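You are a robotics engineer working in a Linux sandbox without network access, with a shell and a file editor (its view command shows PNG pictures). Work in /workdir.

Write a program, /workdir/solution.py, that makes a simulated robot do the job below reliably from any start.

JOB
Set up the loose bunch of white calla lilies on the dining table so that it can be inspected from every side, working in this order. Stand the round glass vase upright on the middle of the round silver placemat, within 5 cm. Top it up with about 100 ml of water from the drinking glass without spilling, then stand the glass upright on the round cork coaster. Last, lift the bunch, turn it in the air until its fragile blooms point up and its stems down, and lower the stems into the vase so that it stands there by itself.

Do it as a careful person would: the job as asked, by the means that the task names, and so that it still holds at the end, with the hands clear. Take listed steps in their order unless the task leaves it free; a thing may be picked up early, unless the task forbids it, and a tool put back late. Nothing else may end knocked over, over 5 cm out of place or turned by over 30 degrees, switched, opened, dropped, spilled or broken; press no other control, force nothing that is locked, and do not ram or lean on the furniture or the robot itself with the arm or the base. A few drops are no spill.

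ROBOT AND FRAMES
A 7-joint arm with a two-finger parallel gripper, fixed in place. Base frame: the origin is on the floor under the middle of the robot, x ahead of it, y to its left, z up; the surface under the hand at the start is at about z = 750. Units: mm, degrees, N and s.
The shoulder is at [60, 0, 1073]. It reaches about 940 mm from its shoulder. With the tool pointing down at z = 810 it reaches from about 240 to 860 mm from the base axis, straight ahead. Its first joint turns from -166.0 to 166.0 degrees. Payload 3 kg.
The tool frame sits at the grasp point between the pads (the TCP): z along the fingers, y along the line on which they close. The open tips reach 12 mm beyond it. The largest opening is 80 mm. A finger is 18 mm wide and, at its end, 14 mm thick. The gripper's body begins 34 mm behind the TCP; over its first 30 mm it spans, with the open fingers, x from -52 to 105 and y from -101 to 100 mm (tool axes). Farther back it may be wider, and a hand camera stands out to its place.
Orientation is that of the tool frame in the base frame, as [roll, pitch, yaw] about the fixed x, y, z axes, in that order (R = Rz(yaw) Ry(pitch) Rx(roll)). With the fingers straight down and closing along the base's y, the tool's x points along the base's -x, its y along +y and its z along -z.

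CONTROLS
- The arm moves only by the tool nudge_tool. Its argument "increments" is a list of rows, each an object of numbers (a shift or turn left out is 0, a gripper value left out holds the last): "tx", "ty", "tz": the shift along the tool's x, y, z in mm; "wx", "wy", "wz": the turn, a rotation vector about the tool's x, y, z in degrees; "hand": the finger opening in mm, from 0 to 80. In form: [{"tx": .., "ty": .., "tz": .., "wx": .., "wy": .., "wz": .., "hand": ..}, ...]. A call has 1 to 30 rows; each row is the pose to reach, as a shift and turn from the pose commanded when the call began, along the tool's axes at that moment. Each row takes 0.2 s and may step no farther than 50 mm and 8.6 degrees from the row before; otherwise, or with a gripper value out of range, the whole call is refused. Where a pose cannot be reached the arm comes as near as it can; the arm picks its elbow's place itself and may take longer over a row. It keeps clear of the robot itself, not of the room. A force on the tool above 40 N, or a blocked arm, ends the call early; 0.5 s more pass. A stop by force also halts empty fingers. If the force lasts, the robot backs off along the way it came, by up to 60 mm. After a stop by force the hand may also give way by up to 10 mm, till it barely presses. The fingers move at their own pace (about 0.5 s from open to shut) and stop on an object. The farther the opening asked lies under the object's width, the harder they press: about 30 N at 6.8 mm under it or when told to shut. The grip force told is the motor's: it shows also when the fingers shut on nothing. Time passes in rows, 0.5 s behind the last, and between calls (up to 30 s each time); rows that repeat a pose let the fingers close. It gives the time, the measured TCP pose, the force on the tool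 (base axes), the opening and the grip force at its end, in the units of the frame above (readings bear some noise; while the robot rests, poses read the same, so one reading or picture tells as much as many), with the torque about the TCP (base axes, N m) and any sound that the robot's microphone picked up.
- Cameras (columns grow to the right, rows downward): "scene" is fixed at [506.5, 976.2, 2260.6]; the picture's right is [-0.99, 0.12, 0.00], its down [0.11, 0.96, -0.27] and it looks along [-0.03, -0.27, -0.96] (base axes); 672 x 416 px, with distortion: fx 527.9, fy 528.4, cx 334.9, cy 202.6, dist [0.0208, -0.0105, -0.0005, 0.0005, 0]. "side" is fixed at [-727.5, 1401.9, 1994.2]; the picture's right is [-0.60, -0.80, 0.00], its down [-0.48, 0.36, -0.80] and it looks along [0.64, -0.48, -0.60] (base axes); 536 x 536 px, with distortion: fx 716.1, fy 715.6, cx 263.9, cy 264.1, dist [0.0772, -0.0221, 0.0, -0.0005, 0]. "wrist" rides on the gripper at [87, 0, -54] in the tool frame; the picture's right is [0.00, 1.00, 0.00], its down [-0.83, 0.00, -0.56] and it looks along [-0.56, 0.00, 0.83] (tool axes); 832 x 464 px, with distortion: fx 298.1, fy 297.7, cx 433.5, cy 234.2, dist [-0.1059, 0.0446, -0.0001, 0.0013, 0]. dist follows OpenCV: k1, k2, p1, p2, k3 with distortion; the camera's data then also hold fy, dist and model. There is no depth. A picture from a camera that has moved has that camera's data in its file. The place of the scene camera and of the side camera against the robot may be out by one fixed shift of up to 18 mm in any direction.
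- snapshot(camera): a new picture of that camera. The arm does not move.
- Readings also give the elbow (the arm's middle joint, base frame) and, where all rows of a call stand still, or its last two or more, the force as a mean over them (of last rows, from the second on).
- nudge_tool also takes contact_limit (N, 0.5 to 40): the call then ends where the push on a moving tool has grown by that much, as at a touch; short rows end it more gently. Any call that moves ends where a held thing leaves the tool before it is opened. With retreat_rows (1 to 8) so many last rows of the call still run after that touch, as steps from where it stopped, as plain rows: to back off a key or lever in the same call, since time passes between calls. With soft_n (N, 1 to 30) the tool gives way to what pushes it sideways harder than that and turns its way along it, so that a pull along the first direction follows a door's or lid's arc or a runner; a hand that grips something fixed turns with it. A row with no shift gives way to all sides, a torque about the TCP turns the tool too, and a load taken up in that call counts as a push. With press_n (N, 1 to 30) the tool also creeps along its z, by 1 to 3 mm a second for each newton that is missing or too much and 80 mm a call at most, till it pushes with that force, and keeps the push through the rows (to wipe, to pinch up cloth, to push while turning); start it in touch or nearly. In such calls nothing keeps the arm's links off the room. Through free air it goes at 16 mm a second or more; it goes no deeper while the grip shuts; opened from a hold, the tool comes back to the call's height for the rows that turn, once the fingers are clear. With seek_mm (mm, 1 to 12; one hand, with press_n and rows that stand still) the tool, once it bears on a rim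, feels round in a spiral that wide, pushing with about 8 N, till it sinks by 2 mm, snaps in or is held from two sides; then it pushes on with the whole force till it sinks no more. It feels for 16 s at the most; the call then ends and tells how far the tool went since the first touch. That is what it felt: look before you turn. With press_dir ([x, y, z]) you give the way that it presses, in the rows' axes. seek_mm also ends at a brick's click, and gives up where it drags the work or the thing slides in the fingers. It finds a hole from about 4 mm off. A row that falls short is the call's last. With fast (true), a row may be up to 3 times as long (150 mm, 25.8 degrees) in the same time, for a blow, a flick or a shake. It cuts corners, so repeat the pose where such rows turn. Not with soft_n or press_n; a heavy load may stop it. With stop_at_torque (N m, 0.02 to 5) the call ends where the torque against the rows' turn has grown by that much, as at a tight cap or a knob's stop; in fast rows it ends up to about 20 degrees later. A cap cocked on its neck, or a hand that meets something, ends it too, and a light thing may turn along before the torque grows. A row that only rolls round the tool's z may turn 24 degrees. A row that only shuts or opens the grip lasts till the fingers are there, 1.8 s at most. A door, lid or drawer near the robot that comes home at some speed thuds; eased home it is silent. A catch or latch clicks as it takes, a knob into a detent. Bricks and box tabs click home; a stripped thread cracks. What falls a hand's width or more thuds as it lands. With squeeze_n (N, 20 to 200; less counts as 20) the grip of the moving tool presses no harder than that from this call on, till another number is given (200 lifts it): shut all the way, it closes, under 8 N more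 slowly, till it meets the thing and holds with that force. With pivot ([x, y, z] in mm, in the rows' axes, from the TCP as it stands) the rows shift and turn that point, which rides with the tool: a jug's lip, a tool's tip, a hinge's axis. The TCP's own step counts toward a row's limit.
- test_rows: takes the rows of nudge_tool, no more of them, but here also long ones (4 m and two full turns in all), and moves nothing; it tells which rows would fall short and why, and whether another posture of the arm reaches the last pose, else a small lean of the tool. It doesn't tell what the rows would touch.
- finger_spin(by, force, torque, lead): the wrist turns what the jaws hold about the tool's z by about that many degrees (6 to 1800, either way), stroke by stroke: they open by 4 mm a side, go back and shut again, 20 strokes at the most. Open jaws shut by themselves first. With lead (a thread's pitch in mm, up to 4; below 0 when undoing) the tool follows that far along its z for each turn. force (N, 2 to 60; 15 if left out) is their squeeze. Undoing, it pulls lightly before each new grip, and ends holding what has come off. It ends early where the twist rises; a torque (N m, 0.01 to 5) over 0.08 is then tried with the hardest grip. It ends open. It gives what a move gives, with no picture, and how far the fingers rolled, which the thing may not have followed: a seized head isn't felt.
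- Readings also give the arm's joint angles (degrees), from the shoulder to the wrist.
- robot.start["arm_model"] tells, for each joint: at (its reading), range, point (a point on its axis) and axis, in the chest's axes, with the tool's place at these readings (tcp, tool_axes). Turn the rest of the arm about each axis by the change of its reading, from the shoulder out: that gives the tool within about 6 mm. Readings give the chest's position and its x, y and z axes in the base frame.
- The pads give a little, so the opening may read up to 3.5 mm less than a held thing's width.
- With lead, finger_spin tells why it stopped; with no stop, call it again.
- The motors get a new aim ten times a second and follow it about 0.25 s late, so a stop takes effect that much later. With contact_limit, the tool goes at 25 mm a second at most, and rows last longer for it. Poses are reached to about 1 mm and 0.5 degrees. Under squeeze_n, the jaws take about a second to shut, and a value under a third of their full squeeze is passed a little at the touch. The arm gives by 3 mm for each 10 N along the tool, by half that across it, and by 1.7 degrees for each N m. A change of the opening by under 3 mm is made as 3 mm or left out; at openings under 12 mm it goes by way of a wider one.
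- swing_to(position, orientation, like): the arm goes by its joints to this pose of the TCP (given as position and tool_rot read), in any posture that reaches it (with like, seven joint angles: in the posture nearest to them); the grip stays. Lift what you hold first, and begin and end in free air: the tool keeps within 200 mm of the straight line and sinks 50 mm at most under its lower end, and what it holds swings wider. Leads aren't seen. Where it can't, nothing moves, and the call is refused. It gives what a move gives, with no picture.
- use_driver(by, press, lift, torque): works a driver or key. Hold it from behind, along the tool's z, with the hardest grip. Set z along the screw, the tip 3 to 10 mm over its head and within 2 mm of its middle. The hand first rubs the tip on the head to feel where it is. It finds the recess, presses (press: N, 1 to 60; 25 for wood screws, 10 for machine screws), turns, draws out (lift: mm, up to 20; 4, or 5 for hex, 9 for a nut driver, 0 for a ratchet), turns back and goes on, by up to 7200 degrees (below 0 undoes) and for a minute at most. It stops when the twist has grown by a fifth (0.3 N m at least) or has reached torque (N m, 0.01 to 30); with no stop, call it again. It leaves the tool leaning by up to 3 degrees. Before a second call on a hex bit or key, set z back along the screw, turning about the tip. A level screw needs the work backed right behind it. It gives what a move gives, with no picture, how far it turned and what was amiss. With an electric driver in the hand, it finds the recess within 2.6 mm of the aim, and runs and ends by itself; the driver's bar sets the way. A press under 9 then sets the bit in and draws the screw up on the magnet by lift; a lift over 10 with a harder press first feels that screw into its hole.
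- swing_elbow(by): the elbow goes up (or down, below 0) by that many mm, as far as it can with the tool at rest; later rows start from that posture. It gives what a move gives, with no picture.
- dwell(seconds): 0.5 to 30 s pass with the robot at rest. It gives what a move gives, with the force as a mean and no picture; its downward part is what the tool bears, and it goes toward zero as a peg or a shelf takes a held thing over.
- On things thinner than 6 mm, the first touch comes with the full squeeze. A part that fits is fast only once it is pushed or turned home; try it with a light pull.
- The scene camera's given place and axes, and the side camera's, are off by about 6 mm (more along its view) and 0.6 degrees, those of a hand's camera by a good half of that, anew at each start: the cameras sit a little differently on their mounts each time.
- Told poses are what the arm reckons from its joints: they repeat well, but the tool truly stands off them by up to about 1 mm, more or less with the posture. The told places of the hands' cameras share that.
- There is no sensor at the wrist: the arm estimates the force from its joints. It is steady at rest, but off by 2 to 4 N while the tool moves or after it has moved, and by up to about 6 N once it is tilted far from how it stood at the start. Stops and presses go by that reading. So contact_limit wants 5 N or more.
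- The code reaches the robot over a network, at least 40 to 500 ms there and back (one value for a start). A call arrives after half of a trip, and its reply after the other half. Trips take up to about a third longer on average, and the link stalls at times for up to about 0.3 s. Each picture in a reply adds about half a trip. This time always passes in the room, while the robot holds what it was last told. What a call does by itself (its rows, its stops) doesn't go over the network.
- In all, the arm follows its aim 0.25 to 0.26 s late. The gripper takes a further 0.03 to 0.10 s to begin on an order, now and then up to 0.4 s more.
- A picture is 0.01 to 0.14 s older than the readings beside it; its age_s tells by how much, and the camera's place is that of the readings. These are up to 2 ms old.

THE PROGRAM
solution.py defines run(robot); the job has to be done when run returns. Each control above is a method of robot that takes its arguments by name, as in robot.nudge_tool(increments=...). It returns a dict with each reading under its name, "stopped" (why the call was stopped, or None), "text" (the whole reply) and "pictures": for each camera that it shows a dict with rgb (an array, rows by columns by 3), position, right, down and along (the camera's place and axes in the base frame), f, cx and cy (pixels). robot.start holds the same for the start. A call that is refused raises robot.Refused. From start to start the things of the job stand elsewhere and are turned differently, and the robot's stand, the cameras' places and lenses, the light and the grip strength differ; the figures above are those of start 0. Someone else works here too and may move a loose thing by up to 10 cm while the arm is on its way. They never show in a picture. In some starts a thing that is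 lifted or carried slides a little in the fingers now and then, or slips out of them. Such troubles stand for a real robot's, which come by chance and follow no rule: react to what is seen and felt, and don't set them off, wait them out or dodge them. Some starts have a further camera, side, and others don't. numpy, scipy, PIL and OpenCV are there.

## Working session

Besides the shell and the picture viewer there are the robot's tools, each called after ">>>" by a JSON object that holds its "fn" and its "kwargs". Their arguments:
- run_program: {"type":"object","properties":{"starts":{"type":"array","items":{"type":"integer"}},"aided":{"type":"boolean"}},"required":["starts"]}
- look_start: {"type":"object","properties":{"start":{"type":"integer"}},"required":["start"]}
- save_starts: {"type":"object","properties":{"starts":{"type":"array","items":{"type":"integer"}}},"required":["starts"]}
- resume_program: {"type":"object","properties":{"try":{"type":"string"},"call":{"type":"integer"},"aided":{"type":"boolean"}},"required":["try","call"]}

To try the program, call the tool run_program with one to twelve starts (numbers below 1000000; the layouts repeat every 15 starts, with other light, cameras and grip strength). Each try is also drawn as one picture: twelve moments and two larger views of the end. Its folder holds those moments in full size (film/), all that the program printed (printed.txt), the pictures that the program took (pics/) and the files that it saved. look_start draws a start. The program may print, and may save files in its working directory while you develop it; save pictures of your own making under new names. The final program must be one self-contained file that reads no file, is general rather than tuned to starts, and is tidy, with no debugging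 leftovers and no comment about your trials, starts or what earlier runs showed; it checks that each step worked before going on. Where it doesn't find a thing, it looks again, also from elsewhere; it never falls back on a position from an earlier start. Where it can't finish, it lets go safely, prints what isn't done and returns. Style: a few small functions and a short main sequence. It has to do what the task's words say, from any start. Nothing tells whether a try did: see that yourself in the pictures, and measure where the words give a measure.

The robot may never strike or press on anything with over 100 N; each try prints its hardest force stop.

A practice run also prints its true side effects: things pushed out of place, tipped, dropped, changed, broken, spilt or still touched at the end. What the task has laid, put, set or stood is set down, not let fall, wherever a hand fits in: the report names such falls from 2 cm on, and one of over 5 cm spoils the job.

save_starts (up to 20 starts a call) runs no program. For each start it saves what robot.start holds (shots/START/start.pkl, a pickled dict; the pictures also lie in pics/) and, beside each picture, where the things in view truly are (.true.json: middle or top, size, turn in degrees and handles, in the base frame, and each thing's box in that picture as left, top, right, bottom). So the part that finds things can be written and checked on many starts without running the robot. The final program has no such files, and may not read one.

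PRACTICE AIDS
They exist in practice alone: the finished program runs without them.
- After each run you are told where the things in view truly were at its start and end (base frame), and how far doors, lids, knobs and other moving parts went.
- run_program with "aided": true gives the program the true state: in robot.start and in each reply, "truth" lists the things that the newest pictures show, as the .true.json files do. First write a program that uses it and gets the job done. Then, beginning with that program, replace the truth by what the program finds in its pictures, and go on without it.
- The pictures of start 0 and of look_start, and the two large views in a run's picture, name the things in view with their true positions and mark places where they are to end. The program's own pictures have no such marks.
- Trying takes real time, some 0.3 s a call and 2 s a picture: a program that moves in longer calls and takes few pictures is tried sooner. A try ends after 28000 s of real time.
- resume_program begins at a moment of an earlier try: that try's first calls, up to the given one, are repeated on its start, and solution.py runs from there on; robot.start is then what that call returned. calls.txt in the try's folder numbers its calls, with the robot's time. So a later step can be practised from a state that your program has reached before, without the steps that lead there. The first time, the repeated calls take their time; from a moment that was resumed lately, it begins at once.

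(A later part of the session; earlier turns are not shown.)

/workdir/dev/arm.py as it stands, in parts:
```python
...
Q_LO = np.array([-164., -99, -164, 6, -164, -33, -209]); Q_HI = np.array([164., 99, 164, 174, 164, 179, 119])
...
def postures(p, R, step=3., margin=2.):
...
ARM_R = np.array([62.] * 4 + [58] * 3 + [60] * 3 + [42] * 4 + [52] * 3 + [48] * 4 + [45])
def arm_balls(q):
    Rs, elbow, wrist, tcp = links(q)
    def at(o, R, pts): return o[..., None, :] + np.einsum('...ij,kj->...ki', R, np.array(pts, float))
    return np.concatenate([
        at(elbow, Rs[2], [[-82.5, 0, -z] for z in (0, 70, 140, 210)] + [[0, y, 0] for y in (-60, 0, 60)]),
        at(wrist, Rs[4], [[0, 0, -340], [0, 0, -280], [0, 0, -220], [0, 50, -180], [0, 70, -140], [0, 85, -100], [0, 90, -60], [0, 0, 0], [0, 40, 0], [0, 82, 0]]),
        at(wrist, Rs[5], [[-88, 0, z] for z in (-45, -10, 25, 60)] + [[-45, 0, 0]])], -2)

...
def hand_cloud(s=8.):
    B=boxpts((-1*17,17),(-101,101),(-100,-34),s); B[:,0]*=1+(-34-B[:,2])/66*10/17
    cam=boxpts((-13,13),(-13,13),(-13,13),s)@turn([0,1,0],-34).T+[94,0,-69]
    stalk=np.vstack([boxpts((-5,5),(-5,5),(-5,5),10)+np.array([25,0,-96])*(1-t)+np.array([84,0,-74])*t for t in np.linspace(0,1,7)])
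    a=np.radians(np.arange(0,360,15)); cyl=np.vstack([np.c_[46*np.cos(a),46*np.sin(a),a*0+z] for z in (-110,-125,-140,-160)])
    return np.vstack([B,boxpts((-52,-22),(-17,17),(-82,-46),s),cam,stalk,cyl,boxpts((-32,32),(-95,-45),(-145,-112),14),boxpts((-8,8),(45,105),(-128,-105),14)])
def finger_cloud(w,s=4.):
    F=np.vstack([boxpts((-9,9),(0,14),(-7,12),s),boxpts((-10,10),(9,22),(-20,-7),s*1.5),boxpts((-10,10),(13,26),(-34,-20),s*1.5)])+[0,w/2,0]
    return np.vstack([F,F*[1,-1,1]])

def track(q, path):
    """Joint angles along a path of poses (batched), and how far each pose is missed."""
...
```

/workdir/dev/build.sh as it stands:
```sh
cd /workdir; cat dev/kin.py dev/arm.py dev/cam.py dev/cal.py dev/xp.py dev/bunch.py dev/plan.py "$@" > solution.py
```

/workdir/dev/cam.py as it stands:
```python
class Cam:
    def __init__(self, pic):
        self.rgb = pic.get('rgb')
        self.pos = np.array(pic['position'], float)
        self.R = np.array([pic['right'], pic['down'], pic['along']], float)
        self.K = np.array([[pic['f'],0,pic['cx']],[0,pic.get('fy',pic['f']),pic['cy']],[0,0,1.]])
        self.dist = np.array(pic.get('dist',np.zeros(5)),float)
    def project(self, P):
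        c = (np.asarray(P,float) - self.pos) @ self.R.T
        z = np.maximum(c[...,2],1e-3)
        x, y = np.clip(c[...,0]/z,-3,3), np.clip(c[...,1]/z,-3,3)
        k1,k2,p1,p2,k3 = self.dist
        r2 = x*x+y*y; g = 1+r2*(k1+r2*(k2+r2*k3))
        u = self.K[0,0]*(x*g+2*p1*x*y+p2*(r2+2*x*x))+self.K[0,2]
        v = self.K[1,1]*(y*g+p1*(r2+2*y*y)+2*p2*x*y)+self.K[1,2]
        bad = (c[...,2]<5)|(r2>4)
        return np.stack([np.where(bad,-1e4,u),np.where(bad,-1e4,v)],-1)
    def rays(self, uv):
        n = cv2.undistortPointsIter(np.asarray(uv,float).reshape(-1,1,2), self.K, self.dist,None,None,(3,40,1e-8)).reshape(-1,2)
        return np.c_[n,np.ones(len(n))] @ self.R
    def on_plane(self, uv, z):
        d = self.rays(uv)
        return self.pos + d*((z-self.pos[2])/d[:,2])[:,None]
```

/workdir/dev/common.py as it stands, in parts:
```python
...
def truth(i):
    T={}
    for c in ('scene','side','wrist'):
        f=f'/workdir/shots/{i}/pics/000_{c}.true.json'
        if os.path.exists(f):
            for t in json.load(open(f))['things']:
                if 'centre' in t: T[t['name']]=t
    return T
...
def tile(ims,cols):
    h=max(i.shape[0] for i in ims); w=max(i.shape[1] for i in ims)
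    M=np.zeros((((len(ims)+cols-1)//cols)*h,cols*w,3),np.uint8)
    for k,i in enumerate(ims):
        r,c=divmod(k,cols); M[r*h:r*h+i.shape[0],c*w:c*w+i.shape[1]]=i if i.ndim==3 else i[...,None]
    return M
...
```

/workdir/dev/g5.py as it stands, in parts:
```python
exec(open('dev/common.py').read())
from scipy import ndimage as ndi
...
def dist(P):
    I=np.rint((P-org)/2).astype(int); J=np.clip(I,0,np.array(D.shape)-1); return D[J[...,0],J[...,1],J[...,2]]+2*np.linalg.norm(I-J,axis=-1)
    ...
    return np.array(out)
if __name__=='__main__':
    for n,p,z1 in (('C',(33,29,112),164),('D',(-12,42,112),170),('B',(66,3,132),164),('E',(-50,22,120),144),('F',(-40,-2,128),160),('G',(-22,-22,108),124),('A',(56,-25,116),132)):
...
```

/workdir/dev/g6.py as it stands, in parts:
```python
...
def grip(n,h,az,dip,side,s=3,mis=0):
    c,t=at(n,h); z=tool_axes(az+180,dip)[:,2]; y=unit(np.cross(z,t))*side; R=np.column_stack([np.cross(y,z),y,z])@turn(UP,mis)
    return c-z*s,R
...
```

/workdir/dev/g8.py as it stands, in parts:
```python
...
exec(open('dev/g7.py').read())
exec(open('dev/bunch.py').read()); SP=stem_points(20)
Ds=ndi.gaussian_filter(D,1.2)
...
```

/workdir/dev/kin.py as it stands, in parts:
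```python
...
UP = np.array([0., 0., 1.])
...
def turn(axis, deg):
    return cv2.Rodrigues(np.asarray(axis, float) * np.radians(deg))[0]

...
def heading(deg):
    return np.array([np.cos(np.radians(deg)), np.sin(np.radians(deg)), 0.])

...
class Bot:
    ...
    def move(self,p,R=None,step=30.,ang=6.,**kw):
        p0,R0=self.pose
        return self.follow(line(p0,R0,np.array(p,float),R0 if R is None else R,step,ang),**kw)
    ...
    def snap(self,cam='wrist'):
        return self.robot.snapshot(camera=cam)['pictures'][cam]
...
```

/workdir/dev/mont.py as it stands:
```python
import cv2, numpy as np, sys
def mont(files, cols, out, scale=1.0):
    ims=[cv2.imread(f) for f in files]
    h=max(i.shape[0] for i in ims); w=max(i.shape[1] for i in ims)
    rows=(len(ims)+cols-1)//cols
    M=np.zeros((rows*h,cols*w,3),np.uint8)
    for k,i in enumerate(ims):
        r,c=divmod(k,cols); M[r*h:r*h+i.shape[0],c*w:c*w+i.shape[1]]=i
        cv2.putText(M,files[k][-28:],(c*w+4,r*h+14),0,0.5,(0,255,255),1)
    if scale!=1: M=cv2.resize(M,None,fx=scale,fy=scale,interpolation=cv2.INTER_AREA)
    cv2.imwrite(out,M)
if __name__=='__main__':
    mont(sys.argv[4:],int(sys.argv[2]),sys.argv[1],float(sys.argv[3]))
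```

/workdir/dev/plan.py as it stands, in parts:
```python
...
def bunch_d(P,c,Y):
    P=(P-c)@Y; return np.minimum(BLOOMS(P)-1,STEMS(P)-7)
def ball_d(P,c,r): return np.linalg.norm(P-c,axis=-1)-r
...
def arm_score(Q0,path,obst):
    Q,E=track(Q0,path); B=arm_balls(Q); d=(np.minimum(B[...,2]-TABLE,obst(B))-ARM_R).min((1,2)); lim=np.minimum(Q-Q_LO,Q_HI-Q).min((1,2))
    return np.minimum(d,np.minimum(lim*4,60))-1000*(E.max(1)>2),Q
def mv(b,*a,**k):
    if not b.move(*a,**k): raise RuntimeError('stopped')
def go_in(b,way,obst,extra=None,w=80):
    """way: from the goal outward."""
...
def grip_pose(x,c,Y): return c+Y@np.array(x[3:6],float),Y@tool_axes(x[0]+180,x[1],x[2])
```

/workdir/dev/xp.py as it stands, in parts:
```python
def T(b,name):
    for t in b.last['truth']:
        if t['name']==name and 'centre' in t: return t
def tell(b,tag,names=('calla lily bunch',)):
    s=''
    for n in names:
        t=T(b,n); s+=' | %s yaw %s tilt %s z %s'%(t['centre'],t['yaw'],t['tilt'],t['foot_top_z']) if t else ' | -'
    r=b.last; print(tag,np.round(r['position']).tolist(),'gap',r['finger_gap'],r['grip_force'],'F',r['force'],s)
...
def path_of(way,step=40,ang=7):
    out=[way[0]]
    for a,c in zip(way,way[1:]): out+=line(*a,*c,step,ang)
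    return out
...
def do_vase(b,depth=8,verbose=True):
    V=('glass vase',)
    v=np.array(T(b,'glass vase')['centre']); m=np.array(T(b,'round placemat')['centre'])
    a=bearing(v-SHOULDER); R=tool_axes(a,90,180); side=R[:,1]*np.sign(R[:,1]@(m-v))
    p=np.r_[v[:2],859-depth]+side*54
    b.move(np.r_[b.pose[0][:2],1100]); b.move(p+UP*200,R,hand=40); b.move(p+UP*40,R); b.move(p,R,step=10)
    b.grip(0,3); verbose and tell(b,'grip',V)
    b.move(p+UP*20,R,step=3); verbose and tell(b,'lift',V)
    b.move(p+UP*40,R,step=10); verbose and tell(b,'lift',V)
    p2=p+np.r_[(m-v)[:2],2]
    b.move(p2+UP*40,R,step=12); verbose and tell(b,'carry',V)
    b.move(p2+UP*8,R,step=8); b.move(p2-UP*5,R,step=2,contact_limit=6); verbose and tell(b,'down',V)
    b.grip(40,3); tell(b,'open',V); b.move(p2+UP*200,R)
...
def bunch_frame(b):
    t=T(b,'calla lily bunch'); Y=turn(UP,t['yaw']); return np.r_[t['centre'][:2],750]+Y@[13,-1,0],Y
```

```bash
cd /workdir; cat > dev/p1.py <<'EOF'
import sys,time
exec(open('dev/common.py').read()); exec(open('dev/bunch.py').read()); exec(open('dev/plan.py').read())
STEM={'C':np.array([(34,30,112),(40,36,120),(45.5,41.5,128),(51.5,47.5,136),(55.5,54,144),(58.5,60,152)]),
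'D':np.array([(-13,39,112),(-15,45,120),(-17,49.5,128),(-19.5,54,136),(-22,60,144),(-25,67,152),(-27,74,160)])}
def place(i):
    t=truth(i); b=t['calla lily bunch']; Y=turn(UP,b['yaw']); return np.r_[b['centre'][:2],750]+Y@[13,-1,0],Y,np.r_[t['round placemat']['centre'][:2],807]
def nrm(v): return v/np.linalg.norm(v,axis=-1,keepdims=True)
HC=hand_cloud(16); FC=finger_cloud(26,7)
def paths(X,S,side,c,Y):
    f=lambda z:np.stack([np.interp(z,S[:,2],S[:,k]) for k in range(3)],-1)
    h,az,dip,s=X[:,:4].T; a,d=np.radians(az),np.radians(dip)
    z=-np.c_[np.cos(a)*np.cos(d),np.sin(a)*np.cos(d),np.sin(d)]; y=nrm(np.cross(z,f(h+5)-f(h-5)))*side
    R=np.stack([np.cross(y,z),y,z],-1); p=f(h)-z*s[:,None]
    W=np.concatenate([np.zeros((len(X),1,6)),np.cumsum(X[:,5:].reshape(len(X),-1,6),1)],1)
    W=np.concatenate([W,W[:,-1:]+[0,0,250,0,0,0]],1)
    D=np.concatenate([W[:,:1]]+[W[:,k:k+1]+(W[:,k+1:k+2]-W[:,k:k+1])*(np.arange(1,n+1)/n)[:,None] for k,n in enumerate((3,4,4,4,5))],1)
    P=(p[:,None]+D[...,:3])@Y.T+c; Rs=Y@Rot.from_rotvec(np.radians(D[...,3:].reshape(-1,3))).as_matrix().reshape(len(X),-1,3,3)@R[:,None]
    return P,Rs
def evaluate(X,S,side,c,Y,m,q0,full=False):
    P,Rs=paths(X,S,side,c,Y)
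    Hh=HC@np.swapaxes(Rs,-1,-2)+P[:,:,None]; Ff=FC@np.swapaxes(Rs[:,:5],-1,-2)+P[:,:5,None]
    hb=bunch_d(Hh,c,Y).min(-1); hv=np.minimum(ball_d(Hh,m,76),Hh[...,2]-750).min(-1); fb=bunch_d(Ff,c,Y).min(-1)
    q=np.tile(q0,(len(X),1)); q[:,6]+=X[:,4]
    Q,E=track(q,[(P[:,0],Rs[:,0])]*2+[(P[:,k],Rs[:,k]) for k in range(P.shape[1])]); Q,E=Q[:,2:],E[:,2:]
    B=arm_balls(Q); ab=(bunch_d(B,c,Y)-ARM_R).min(-1); av=(ball_d(B,m,76)-ARM_R).min(-1); at=(B[...,2]-750-ARM_R).min(-1)
    lim=np.minimum(Q-Q_LO,Q_HI-Q).min(-1)
    h,s=X[:,0],X[:,3]
    terms=np.concatenate([hb,hv*.6,fb*1.5+3,ab*.6,av*.6,at*.6,lim*3,30-E*15,(np.c_[h-126,142-h]*3+4),np.c_[s+3,5-s]*4+4],1)
    if full: return 'hb %.0f hv %.0f fb %.0f ab %.0f av %.0f at %.0f lim %.0f E %.1f q %s'%(hb.min(),hv.min(),fb.min(),ab.min(),av.min(),at.min(),lim.min(),E.max(),Q[0,0].round())
    return -2*np.log(np.exp(np.clip(-terms/2,-50,200)).sum(1))-0.01*np.abs(X[:,5:]).sum(1)*0.3,Q[:,0]
def optimise(name,side,az,dip,c,Y,m,rng,iters=45,N=60):
    S=STEM[name]; u=heading(az)
    x=np.r_[135,az,dip,2,0,np.r_[u*25,0,0,0],np.r_[u*50,0,0,0],np.r_[u*50,0,0,0],np.r_[u*50+UP*30,0,0,0]]
    P,Rs=paths(x[None],S,side,c,Y); Q=postures(P[0,0],Rs[0,0],step=3)
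    if not len(Q): return []
    B=arm_balls(Q); d=(np.minimum(np.minimum(bunch_d(B,c,Y),ball_d(B,m,76)),B[...,2]-750)-ARM_R).min(-1)+np.minimum(np.minimum(Q-Q_LO,Q_HI-Q).min(1),10)
    seeds=[]
    for k in np.argsort(-d):
        if all(np.abs(Q[k]-s)[3:].max()>60 for s in seeds) and d[k]>-25: seeds.append(Q[k])
    out=[]
    for q0 in seeds[:3]:
        mu=x.copy(); sg=np.r_[2,4,2,1,5,[4,4,4,1.5,1.5,1.5],np.tile([14,14,10,5,5,5],3)]; best=(-1e9,)
        for it in range(iters):
            X=mu+rng.normal(size=(N,len(x)))*sg*(1-it/iters*0.85)*0.7; X[0]=mu
            s,Qs=evaluate(X,S,side,c,Y,m,q0); o=np.argsort(-s)[:N//6]
            if s[o[0]]>best[0]: best=(s[o[0]],X[o[0]].copy(),q0.copy())
            mu=X[o].mean(0); q0=Qs[o[0]]; mu[4]=0
        out.append((best[0],best[1],evaluate(best[1][None],S,side,c,Y,m,best[2],True)))
    return out
if __name__=='__main__':
  rng=np.random.default_rng(0)
  for i in map(int,sys.argv[1].split(',')):
    c,Y,m=place(i)
    for name,side,az,dip in ([('C',1,11,-15),('C',-1,11,-18),('C',-1,45,-16)] if i!=12 else [('D',-1,100,-16),('D',1,100,-16),('C',1,11,-15)]):
        t=time.time()
        for s,x,txt in optimise(name,side,az,dip,c,Y,m,rng):
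            P,Rs=paths(x[None],STEM[name],side,c,Y)
            print(i,name,side,az,'%.1f'%s,x[:4].round(),'camup %.1f'%Rs[0,0,2,0],txt,np.cumsum(x[5:].reshape(-1,6),0).round().astype(int).tolist() if s>-6 else '',flush=True)
EOF
(python3 dev/p1.py 1,6,12 > /tmp/a.txt &  python3 dev/p1.py 0,2,5 > /tmp/b.txt; wait); cat /tmp/a.txt /tmp/b.txt
```

```text
1 C 1 11 -0.1 [141.   9. -18.   4.] camup 0.8 hb 2 hv 31 fb 4 ab 84 av 13 at 12 lim 15 E 0.0 q [ 60.  77.   2.  51. 139.  66.  63.] [[30, 9, -4, -2, -2, -3], [72, 9, -8, -4, -10, -7], [95, 3, 3, -8, -10, -8], [130, 0, 38, -14, -19, -13]]
1 C 1 11 0.1 [140.   8. -18.   4.] camup 0.8 hb 2 hv 22 fb 3 ab 83 av 12 at 12 lim 3 E 0.0 q [35. 96. 71. 48. 75. 40. 55.] [[35, 13, 0, 0, -2, -4], [66, 15, 8, -7, -9, -5], [85, 15, 11, -8, -14, -8], [125, 21, 51, -7, -19, -9]]
1 C -1 11 -0.2 [140.   9. -18.   4.] camup -0.8 hb 2 hv 18 fb 4 ab 86 av 14 at 11 lim 9 E 0.0 q [  57.   78.    8.   50.  133.   64. -118.] [[29, 11, 1, -4, -1, -4], [90, 14, 9, -2, -11, -12], [138, -19, 13, 1, -18, -16], [171, -31, 43, 2, -17, -19]]
6 C 1 11 -0.0 [141.   9. -18.   4.] camup 0.8 hb 2 hv 26 fb 4 ab 84 av 13 at 12 lim 16 E 0.0 q [ 62.  66.  -5.  72. 144.  77.  61.] [[35, 7, 2, -3, -1, -3], [54, 7, 2, -12, -7, -4], [109, 0, 18, -11, -8, -5], [152, 0, 27, -18, -4, -7]]
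6 C 1 11 -3.8 [135.  12.  -8.   2.] camup 0.9 hb -1 hv 48 fb 3 ab 60 av 9 at 52 lim 2 E 0.0 q [-159.  -92. -107.   70.   69.   27.   54.] [[21, 6, -5, 1, -7, 1], [66, 17, -4, 11, -25, 10], [109, 23, -10, 23, -34, 23], [116, 24, -1, 31, -39, 28]]
6 C -1 11 -0.2 [141.  10. -18.   4.] camup -0.8 hb 2 hv 20 fb 4 ab 81 av 12 at 14 lim 15 E 0.0 q [  54.   66.    7.   71.  134.   73. -123.] [[30, 11, 2, -1, -2, -5], [73, 9, 13, -5, -10, -5], [104, -4, 15, -5, -13, -8], [125, -26, 43, 3, -13, -15]]
6 C -1 11 -2.5 [139.   6. -16.   2.] camup -0.8 hb -1 hv 18 fb 2 ab 55 av 17 at 16 lim 4 E 0.0 q [ 103.   95.  -68.   75. -157.   78.  -85.] [[29, 11, 3, -1, 1, -2], [70, 17, 7, 0, -4, -5], [87, 16, 18, 3, -3, -7], [138, 0, 60, 9, 12, -6]]
12 D -1 100 4.9 [139.  88. -11.   3.] camup -0.9 hb 7 hv 15 fb 4 ab 25 av 240 at 40 lim 17 E 0.0 q [  54.   57.    6.   85.  -43.  136. -185.] [[-1, 40, 6, 4, -1, 0], [-2, 71, 9, 11, -8, -3], [-3, 82, 13, 13, -13, 2], [-10, 96, 18, 18, -17, 7]]
12 D 1 100 3.4 [139.  91. -18.   3.] camup 0.9 hb 5 hv 45 fb 4 ab 76 av 247 at 13 lim 23 E 0.0 q [-85. -71. 138.  89. -25. 120. -35.] [[-3, 33, -2, 4, 1, 0], [-4, 41, -6, 11, 5, 1], [-4, 86, -3, 12, 9, 1], [-8, 116, 24, 14, 5, 9]]
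0 C 1 11 -0.0 [140.   9. -18.   4.] camup 0.8 hb 2 hv 24 fb 3 ab 86 av 14 at 11 lim 23 E 0.0 q [ 41.  76.  27.  59. 115.  63.  58.] [[29, 10, -2, -3, -2, -4], [78, 11, -1, -3, -7, -6], [113, -4, 9, -5, -9, -8], [158, -6, 34, -12, -19, -12]]
0 C -1 11 -0.2 [140.   9. -19.   4.] camup -0.8 hb 2 hv 19 fb 4 ab 86 av 12 at 10 lim 12 E 0.0 q [  64.   73.  -15.   62.  149.   78. -111.] [[32, 11, 2, -1, -2, -4], [84, 12, 10, -12, -8, -6], [107, 6, 17, -15, -14, -12], [147, 6, 59, -11, -18, -16]]
0 C -1 11 -0.2 [139.   9. -18.   4.] camup -0.8 hb 2 hv 18 fb 4 ab 86 av 14 at 11 lim 10 E 0.0 q [  27.   89.   59.   58.   84.   47. -125.] [[30, 11, 2, -3, -2, -4], [89, 14, 7, -6, -10, -12], [133, -24, 12, -2, -15, -14], [161, -36, 44, 1, -13, -19]]
2 C 1 11 -0.9 [140.  10. -18.   3.] camup 0.8 hb 2 hv 25 fb 3 ab 83 av 6 at 13 lim 8 E 0.0 q [ 68.  62.  -8.  80. 149.  80.  58.] [[33, 8, -1, -2, -1, -2], [58, 11, -3, -5, -7, -8], [109, 2, 8, -7, -10, -9], [146, -16, 21, -11, -11, -12]]
2 C 1 11 -0.4 [139.   9. -18.   3.] camup 0.8 hb 2 hv 22 fb 4 ab 68 av 10 at 13 lim 3 E 0.0 q [ -72.  -91.  116.   82. -159.   82.   91.] [[29, 13, 1, -1, 0, -3], [72, 18, 27, 1, 0, -8], [103, -2, 32, 9, -3, -6], [152, -5, 61, 13, 14, -4]]
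2 C -1 11 -0.3 [140.   9. -18.   3.] camup -0.8 hb 2 hv 19 fb 3 ab 84 av 13 at 11 lim 14 E 0.0 q [  34.   72.   40.   77.  116.   59. -139.] [[28, 11, 0, 0, -4, -4], [83, 15, 18, -3, -14, -6], [118, 7, 27, -4, -16, -12], [150, -3, 61, 0, -18, -17]]
2 C -1 11 -2.3 [140.   7. -18.   3.] camup -0.8 hb -1 hv 19 fb 4 ab 61 av 11 at 15 lim 4 E 0.0 q [ -70.  -93.  114.   82. -156.   80.  -87.] [[33, 11, 3, -1, 0, -1], [80, 16, 8, -1, -6, -8], [102, 12, 25, 4, 0, -17], [153, 5, 66, 10, 11, -19]]
2 C -1 45 -2.0 [137.  48. -10.   1.] camup -1.0 hb 2 hv 13 fb 2 ab 60 av 6 at 44 lim 5 E 0.6 q [  64.   94.  -34.   26.  138.   94. -110.] [[16, 18, 1, 3, -4, 2], [41, 59, 24, 15, -18, 1], [74, 100, 19, 11, -21, -7], [119, 137, 62, 7, -20, -8]]
5 C 1 11 0.0 [139.   9. -17.   4.] camup 0.8 hb 2 hv 16 fb 3 ab 84 av 11 at 15 lim 16 E 0.0 q [ 122.  -61. -148.   92.  121.   68.   41.] [[30, 13, 0, -3, -2, -4], [69, 20, 5, 1, -12, -7], [87, 21, 15, 2, -15, -7], [120, 22, 44, 2, -15, -4]]
5 C 1 11 -2.0 [140.   6. -17.   3.] camup 0.8 hb -1 hv 23 fb 4 ab 58 av 15 at 20 lim 4 E 0.0 q [  26.   94.  -67.   97. -154.   87.   99.] [[35, 12, -2, -2, -1, -2], [75, 16, 4, -2, -3, -7], [99, 15, 28, 4, -2, -7], [120, 8, 43, 10, 10, -7]]
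5 C -1 11 -2.1 [140.   8. -14.   4.] camup -0.8 hb -1 hv 18 fb 4 ab 80 av 11 at 28 lim 27 E 0.0 q [ 107.  -72. -127.   91.  108.   50. -145.] [[35, 12, -4, 0, -4, -3], [67, 14, 7, -1, -12, -4], [86, 14, 7, 8, -20, -4], [133, 5, 18, 3, -21, -6]]
5 C -1 11 -1.6 [139.   9. -18.   3.] camup -0.8 hb 2 hv 18 fb 4 ab 67 av 8 at 12 lim 4 E 0.0 q [  24.   95.  -67.   95. -153.   90.  -82.] [[24, 8, 1, 1, 0, -2], [84, 17, 22, 3, 4, -10], [106, -7, 33, 5, 5, -6], [154, -14, 69, 8, 14, -4]]
5 C -1 45 0.8 [135.  52. -12.   3.] camup -1.0 hb 4 hv 10 fb 3 ab 61 av 13 at 36 lim 19 E 0.0 q [ -23.   80.  -32.   54.  129.  110. -125.] [[15, 23, 1, 5, -6, 1], [44, 55, 6, 22, -10, -1], [83, 86, 11, 30, -20, 0], [104, 88, 40, 27, -20, 0]]
5 C -1 45 1.2 [136.  51. -12.   3.] camup -1.0 hb 4 hv 11 fb 3 ab 61 av 14 at 35 lim 15 E 0.0 q [ -61.   84.   46.   57.   56.   78. -126.] [[16, 28, 1, 8, -5, 2], [31, 53, 5, 16, -13, 0], [50, 76, 2, 21, -15, -2], [77, 89, 21, 24, -12, -3]]
```

```bash
cd /workdir; python3 dev/mont.py dev/m.png 2 1 runs/017_start5/pics/009_wrist.png runs/017_start5/pics/012_wrist.png runs/017_start5/pics/015_wrist.png runs/017_start5/pics/023_wrist.png; cat > dev/p2.py <<'EOF'
__name__='x'
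exec(open('dev/p1.py').read()); exec(open('dev/g5.py').read())
H=hand_cloud(5)
for side in (1,-1):
  for h,az,dip,s in [(140,9,-18,4),(138,9,-18,3),(136,11,-19,2),(140,12,-18,4),(140,6,-18,4),(140,9,-14,4),(142,9,-20,4),(140,15,-18,4)]:
    x=np.r_[h,az,dip,s,0,np.zeros(24)]
    P,Rs=paths(x[None],STEM['C'],side,np.zeros(3),np.eye(3)); p,R=P[0,0],Rs[0,0]
    W=H@R.T+p; a=bunch_d(W,0,np.eye(3)); b=dist(W)
    print(side,h,az,dip,s,p.round(),'model %.1f'%a.min(),H[a.argmin()].round(),W[a.argmin()].round(),'carve %.1f'%b.min(),H[b.argmin()].round(),W[b.argmin()].round())
EOF
python3 dev/p2.py
```

```text
1 140 9 -18 4 [ 57.  51. 139.] model -1.0 [ 12. -71. -34.] [112.   5. 174.] carve -1.8 [ 17. -76. -34.] [115.   4. 180.]
1 138 9 -18 3 [ 55.  50. 137.] model -1.0 [ -19. -101.  -48.] [126. -37. 156.] carve -1.0 [ -18. -101.  -43.] [122. -37. 158.]
1 136 11 -19 2 [ 53.  48. 135.] model -1.0 [ -18. -101.  -43.] [122. -38. 151.] carve -3.5 [ -17. -101.  -34.] [114. -39. 156.]
1 140 12 -18 4 [ 57.  52. 139.] model 2.0 [ 12. -76. -34.] [116.   3. 175.] carve 1.0 [ 17. -81. -34.] [118.   2. 181.]
1 140 6 -18 4 [ 57.  51. 139.] model -1.0 [ -20. -101.  -53.] [129. -37. 159.] carve -2.5 [ 12. -71. -34.] [110.   3. 175.]
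1 140 9 -14 4 [ 57.  51. 139.] model -1.0 [  2. -67. -34.] [107.   4. 167.] carve -5.0 [ 17. -76. -34.] [112.   4. 184.]
1 142 9 -20 4 [ 58.  53. 141.] model -1.0 [ 12. -76. -34.] [116.   3. 177.] carve -1.0 [ 17. -81. -34.] [119.   2. 183.]
1 140 15 -18 4 [ 57.  52. 139.] model 3.2 [ 17. -81. -34.] [121.   3. 180.] carve 1.8 [ 17. -81. -34.] [121.   3. 180.]
-1 140 9 -18 4 [ 57.  51. 139.] model -1.0 [-17.  71. -34.] [113.   8. 178.] carve -1.8 [-17.  76. -34.] [115.   4. 180.]
-1 138 9 -18 3 [ 55.  50. 137.] model -1.0 [-17.  71. -34.] [111.   5. 175.] carve -1.0 [-17.  71. -34.] [111.   5. 175.]
-1 136 11 -19 2 [ 53.  48. 135.] model -1.0 [ 12. 101. -34.] [115. -37. 160.] carve -3.5 [ 17. 101. -34.] [114. -39. 156.]
-1 140 12 -18 4 [ 57.  52. 139.] model 2.0 [-17.  81. -34.] [118.   2. 181.] carve 1.0 [-17.  76. -34.] [117.   6. 179.]
-1 140 6 -18 4 [ 57.  51. 139.] model -1.0 [-17.  67. -34.] [110.  10. 176.] carve -2.5 [-17.  76. -34.] [112.   2. 182.]
-1 140 9 -14 4 [ 57.  51. 139.] model -1.0 [-17.  67. -34.] [109.  12. 179.] carve -5.0 [-17.  76. -34.] [112.   4. 184.]
-1 142 9 -20 4 [ 58.  53. 141.] model -1.0 [-17.  81. -34.] [119.   2. 183.] carve -1.0 [-17.  81. -34.] [119.   2. 183.]
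-1 140 15 -18 4 [ 57.  52. 139.] model 3.2 [-17.  76. -34.] [119.   7. 177.] carve 1.8 [-17.  81. -34.] [121.   3. 180.]
```

View /workdir/dev/m.png

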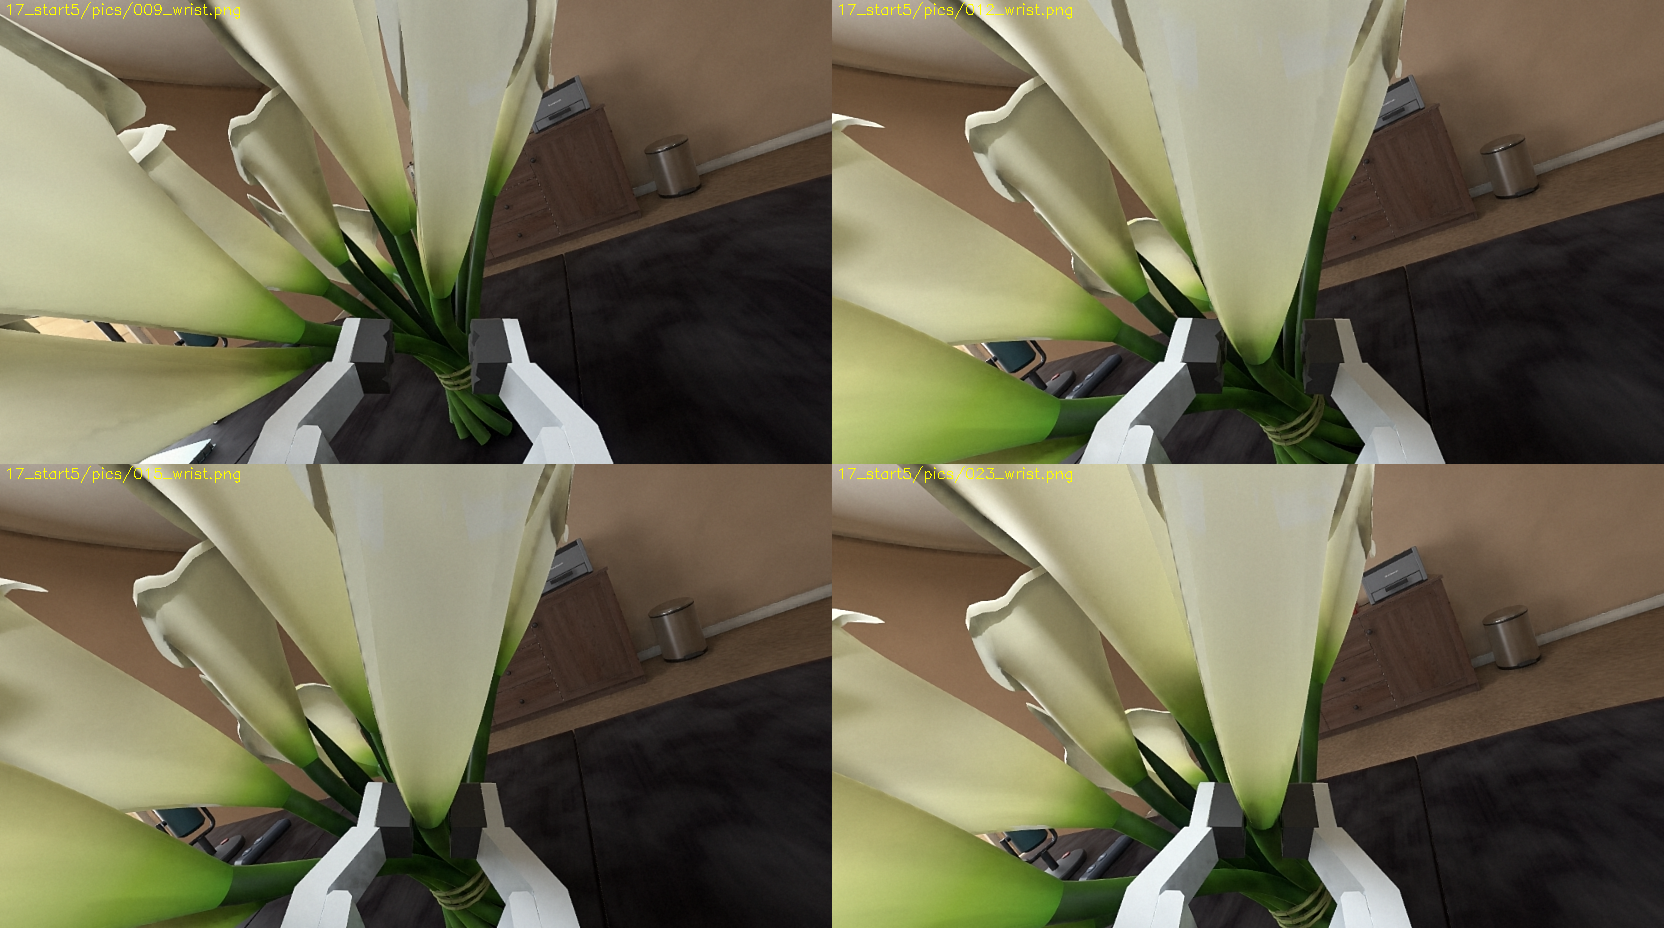

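```bash
cd /workdir; cat runs/017_start5/printed.txt; cat > dev/e14.py <<'EOF'
X=[11,-19,29,56,52,135]; W=26
OUT=[[30,9,0,-2,-2,-4],[72,8,2,-4,-9,-6],[105,-3,14,-7,-11,-8],[145,-10,42,-11,-15,-12],[145,-10,290,-11,-15,-12]]
def way_out(c,Y):
    p,R=grip_pose(X,c,Y)
    return [(p,R)]+[(p+Y@np.array(o[:3]),Y@Rot.from_rotvec(o[3:],degrees=True).as_matrix()@Y.T@R) for o in OUT]
def run(robot):
    b=Bot(robot); b.last['truth']=robot.snapshot(camera='scene')['truth']
    c,Y=bunch_frame(b); m=np.array(T(b,'glass vase')['centre'])
    obst=lambda P:np.minimum(bunch_d(P,c,Y),ball_d(P,m,76))
    way=way_out(c,Y); p,R=way[0]
    b.grip(W,2); go_in(b,way,obst,w=W)
    b.snap(); tell(b,'pre'); mv(b,p,R,step=5); tell(b,'at'); b.snap()
    b.grip(0,3); tell(b,'grip'); b.snap()
    mv(b,p+UP*6,R,step=3); tell(b,'lift')
    mv(b,p+UP*15,R,step=3); tell(b,'lift'); b.snap()
    mv(b,p+UP*135,R,step=10); tell(b,'lift'); b.snap()
    best=None; c2=np.r_[m[:2],759]
    for a in range(-60,61,10):
        Y2=turn(UP,a)@Y; w2=way_out(c2,Y2); p2,R2=w2[0]
        path=path_of([(p+UP*135,R),(p2+UP*126,R2)]+w2,25,5)
        s,Q=arm_score(b.q[None],path,lambda P:ball_d(P,m,76)); print(a,s.round(),Q[0,-1].round())
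        if best is None or s[0]-abs(a+40)*.1>best[0]: best=s[0]-abs(a+40)*.1,w2
    w2=best[1]; p2,R2=w2[0]
    mv(b,p2+UP*126,R2,step=12,ang=3); tell(b,'over'); b.snap(); b.snap('side')
    for dz in (80,40,20,10,5,0):
        ok=b.move(p2+UP*dz,R2,step=4,contact_limit=6); tell(b,'down %d'%dz,('calla lily bunch','glass vase'))
        if not ok: break
    b.snap(); b.snap('side'); b.grip(W,3); tell(b,'open'); b.snap()
    for w in w2[1:]: mv(b,*w,step=12); tell(b,'out')
EOF
sh dev/build.sh dev/e14.py
```

```text
hand [2.0, 6.0, 16.0, 25.0, 29.0, 28.0, 31.0, 34.0, 47.0, 60.0, 74.0, 92.0, 80.0, 71.0, 66.0, 71.0, 79.0, 91.0, 106.0, 115.0]
posture [-83.  96.  74.  88.  78.  35.  35.] score 5.0 [5.] dq 1.3
pre [734.0, -308.0, 885.0] gap 25.5 0.1 F [1.2, 0.7, 4.7]  | [842.0, -249.0, 903.0] yaw 180.0 tilt 0 z [747.0, 1058.0]
15 [759.0, -303.0, 884.0] gap 25.5 0.1 F [-1.8, 0.8, 6.7]  | [842.0, -249.0, 903.0] yaw 180.0 tilt 0 z [747.0, 1058.0]
at [772.0, -300.0, 886.0] gap 25.5 0.1 F [0.6, 0.8, 5.2]  | [842.0, -249.0, 903.0] yaw 180.0 tilt 0 z [747.0, 1058.0]
grip [772.0, -300.0, 886.0] gap 11.6 44.0 F [-0.2, 0.4, 7.1]  | [841.0, -249.0, 903.0] yaw -179.0 tilt 0 z [747.0, 1059.0]
lift [773.0, -300.0, 890.0] gap 11.6 43.9 F [1.5, 2.7, 4.9]  | [841.0, -248.0, 904.0] yaw -178.0 tilt 2 z [741.0, 1066.0]
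lift [774.0, -300.0, 902.0] gap 11.6 44.1 F [-0.1, -0.3, 2.2]  | [839.0, -245.0, 911.0] yaw -175.0 tilt 6 z [736.0, 1086.0]
lift [772.0, -300.0, 924.0] gap 11.6 43.8 F [0.8, 1.0, 2.0]  | [838.0, -245.0, 935.0] yaw -175.0 tilt 5 z [763.0, 1107.0]
dwell [773.0, -300.0, 924.0] gap 11.6 43.8 F [1.4, 0.8, 3.1]  | [837.0, -244.0, 933.0] yaw -175.0 tilt 5 z [758.0, 1108.0]
```

>>> {"fn": "resume_program", "kwargs": {"try": "runs/014_start1", "call": 16, "aided": true}}

```text
start 1: the program ran to its end; ended at 85 s after 36 calls; force stops 0; side effects: none; picture: runs/018_start1/film.png
truly, at the start (base frame, mm): glass vase middle [260.0, 550.0, 805.0], turned -90.0 degrees; round placemat middle [566.0, 534.0, 751.0], turned -90.0 degrees; drinking glass middle [262.0, 411.0, 805.0], turned 7.0 degrees; cork coaster middle [93.0, 424.0, 753.0], turned 134.0 degrees; calla lily bunch middle [349.0, 892.0, 903.0], turned -90.0 degrees; glass vase top [260.0, 550.0, 757.0], turned -90.0 degrees
truly, at the end (base frame, mm): glass vase middle [565.0, 535.0, 806.0], turned -90.0 degrees; round placemat middle [566.0, 534.0, 751.0], turned -90.0 degrees; drinking glass middle [262.0, 411.0, 805.0], turned 7.0 degrees; cork coaster middle [93.0, 424.0, 753.0], turned 134.0 degrees; calla lily bunch middle [33.0, 819.0, 863.0], turned -56.0 degrees; glass vase top [565.0, 535.0, 759.0], turned -90.0 degrees
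truly, parts that move: escape key slides from 0 (shut) to 2 (open) mm: -0 at the start, -0 to -0 on the way, -0 at the end; laptop lid turns from 0 (shut) to 105 (open) degrees: 101.5 at the start, 101.5 to 101.5 on the way, 101.5 at the end; grave key slides from 0 (shut) to 2 (open) mm: -0 at the start, -0 to -0 on the way, -0 at the end; dim key slides from 0 (shut) to 2 (open) mm: -0 at the start, -0 to -0 on the way, -0 at the end; tab key slides from 0 (shut) to 2 (open) mm: -0 at the start, -0 to -0 on the way, -0 at the end; 1 key slides from 0 (shut) to 2 (open) mm: -0 at the start, -0 to -0 on the way, -0 at the end; caps lock key slides from 0 (shut) to 2 (open) mm: -0 at the start, -0 to -0 on the way, -0 at the end; bright key slides from 0 (shut) to 2 (open) mm: -0 at the start, -0 to -0 on the way, -0 at the end
.] [-60.  70. 109. 154. 164.  59. -34.]
-40 [-1000.] [  1. -28.  38. 146. 164.  42.  69.]
-30 [14.] [ -1. -21.  32. 144. 147.  52.  78.]
-20 [14.] [ -2. -13.  26. 139. 130.  61.  83.]
-10 [14.] [ -0.  -3.  19. 130. 116.  68.  88.]
0 [14.] [  2.   7.  14. 118. 104.  76.  93.]
10 [14.] [  5.  18.  10. 104.  96.  84.  98.]
20 [14.] [  7.  31.   7.  86.  90.  93. 105.]
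30 [-1003.] [ 56.  99.  50.   6.  79. 117. 119.]
40 [-1000.] [  8.  79.  41.  17.  53. 106. 119.]
50 [-1000.] [  2.  79.  50.  33.  38. 108. 116.]
60 [-1000.] [  7.  93.  86.  23.   6. 115. 119.]
over [582.0, 461.0, 1020.0] gap 0.0 18.7 F [1.9, -3.1, -4.1]  | [33.0, 819.0, 863.0] yaw -56.0 tilt 155 z [629.0, 1097.0]
down 80 [582.0, 461.0, 974.0] gap 0.0 18.5 F [1.9, -2.1, -4.7]  | [33.0, 819.0, 863.0] yaw -56.0 tilt 155 z [629.0, 1097.0] | [565.0, 535.0, 806.0] yaw -90.0 tilt 0 z [752.0, 861.0]
down 40 [582.0, 461.0, 934.0] gap 0.0 18.5 F [0.3, 0.1, -5.1]  | [33.0, 819.0, 863.0] yaw -56.0 tilt 155 z [629.0, 1097.0] | [565.0, 535.0, 806.0] yaw -90.0 tilt 0 z [752.0, 861.0]
down 20 [582.0, 460.0, 914.0] gap 0.0 18.6 F [-0.5, -2.6, -4.8]  | [33.0, 819.0, 863.0] yaw -56.0 tilt 155 z [629.0, 1097.0] | [565.0, 535.0, 806.0] yaw -90.0 tilt 0 z [752.0, 861.0]
down 10 [582.0, 461.0, 904.0] gap 0.0 18.2 F [0.4, -1.9, -3.9]  | [33.0, 819.0, 863.0] yaw -56.0 tilt 155 z [629.0, 1097.0] | [565.0, 535.0, 806.0] yaw -90.0 tilt 0 z [752.0, 861.0]
down 5 [582.0, 460.0, 899.0] gap 0.0 18.4 F [-0.3, -2.2, -4.1]  | [33.0, 819.0, 863.0] yaw -56.0 tilt 155 z [629.0, 1097.0] | [565.0, 535.0, 806.0] yaw -90.0 tilt 0 z [752.0, 861.0]
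down 0 [582.0, 460.0, 895.0] gap 0.0 18.3 F [1.0, -1.8, -4.5]  | [33.0, 819.0, 863.0] yaw -56.0 tilt 155 z [629.0, 1097.0] | [565.0, 535.0, 806.0] yaw -90.0 tilt 0 z [752.0, 861.0]
open [582.0, 460.0, 895.0] gap 25.9 0.0 F [2.1, -2.3, -3.8]  | [33.0, 819.0, 863.0] yaw -56.0 tilt 155 z [629.0, 1097.0]
out [574.0, 430.0, 894.0] gap 25.9 0.1 F [0.8, -0.5, -3.6]  | [33.0, 819.0, 863.0] yaw -56.0 tilt 155 z [629.0, 1097.0]
out [553.0, 394.0, 895.0] gap 25.9 0.1 F [0.6, -3.4, -4.7]  | [33.0, 819.0, 863.0] yaw -56.0 tilt 155 z [629.0, 1097.0]
out [527.0, 371.0, 909.0] gap 25.9 0.0 F [-0.5, -1.6, -4.6]  | [33.0, 819.0, 863.0] yaw -56.0 tilt 155 z [629.0, 1097.0]
out [501.0, 340.0, 936.0] gap 25.9 0.2 F [1.2, -1.2, -3.8]  | [33.0, 819.0, 863.0] yaw -56.0 tilt 155 z [629.0, 1097.0]
out [501.0, 340.0, 1184.0] gap 25.9 0.1 F [0.8, -3.0, -3.7]  | [33.0, 819.0, 863.0] yaw -56.0 tilt 155 z [629.0, 1097.0]
```

```bash
cd /workdir; head -9 runs/018_start1/printed.txt; ls runs/018_start1/pics | grep png; python3 dev/mont.py dev/m.png 2 0.9 $(ls runs/018_start1/pics/*wrist.png | sed -n 2,5p)
```

```text
hand [2.0, 4.0, 10.0, 11.0, 14.0, 19.0, 27.0, 26.0, 35.0, 31.0, 15.0, 2.0, 2.0, 12.0, 31.0, 51.0, 68.0, 87.0, 106.0]
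posture [ 51.  83.  24.  44. 117.  60.  59.] score 5.0 [5.] dq 1.5
pre [409.0, 794.0, 886.0] gap 26.3 0.0 F [0.2, -2.6, -4.0]  | [33.0, 819.0, 863.0] yaw -56.0 tilt 155 z [629.0, 1097.0]
at [399.0, 822.0, 885.0] gap 26.3 0.0 F [-2.3, -1.8, -3.7]  | [33.0, 819.0, 863.0] yaw -56.0 tilt 155 z [629.0, 1097.0]
grip [400.0, 823.0, 886.0] gap 0.0 18.4 F [-1.8, -0.4, -3.0]  | [33.0, 819.0, 863.0] yaw -56.0 tilt 155 z [629.0, 1097.0]
lift [400.0, 823.0, 890.0] gap 0.0 18.7 F [0.4, -1.5, -5.7]  | [33.0, 819.0, 863.0] yaw -56.0 tilt 155 z [629.0, 1097.0]
lift [400.0, 823.0, 901.0] gap 0.0 18.8 F [-1.2, 0.7, -4.1]  | [33.0, 819.0, 863.0] yaw -56.0 tilt 155 z [629.0, 1097.0]
lift [399.0, 823.0, 1020.0] gap 0.0 18.8 F [1.5, 0.1, -5.2]  | [33.0, 819.0, 863.0] yaw -56.0 tilt 155 z [629.0, 1097.0]
-60 [-1000.] [-37.  99. 101. 156. 164.  89. -69.]
023_scene.png
032_wrist.png
034_wrist.png
036_wrist.png
040_wrist.png
042_wrist.png
047_wrist.png
048_side.png
057_wrist.png
058_side.png
060_wrist.png
```

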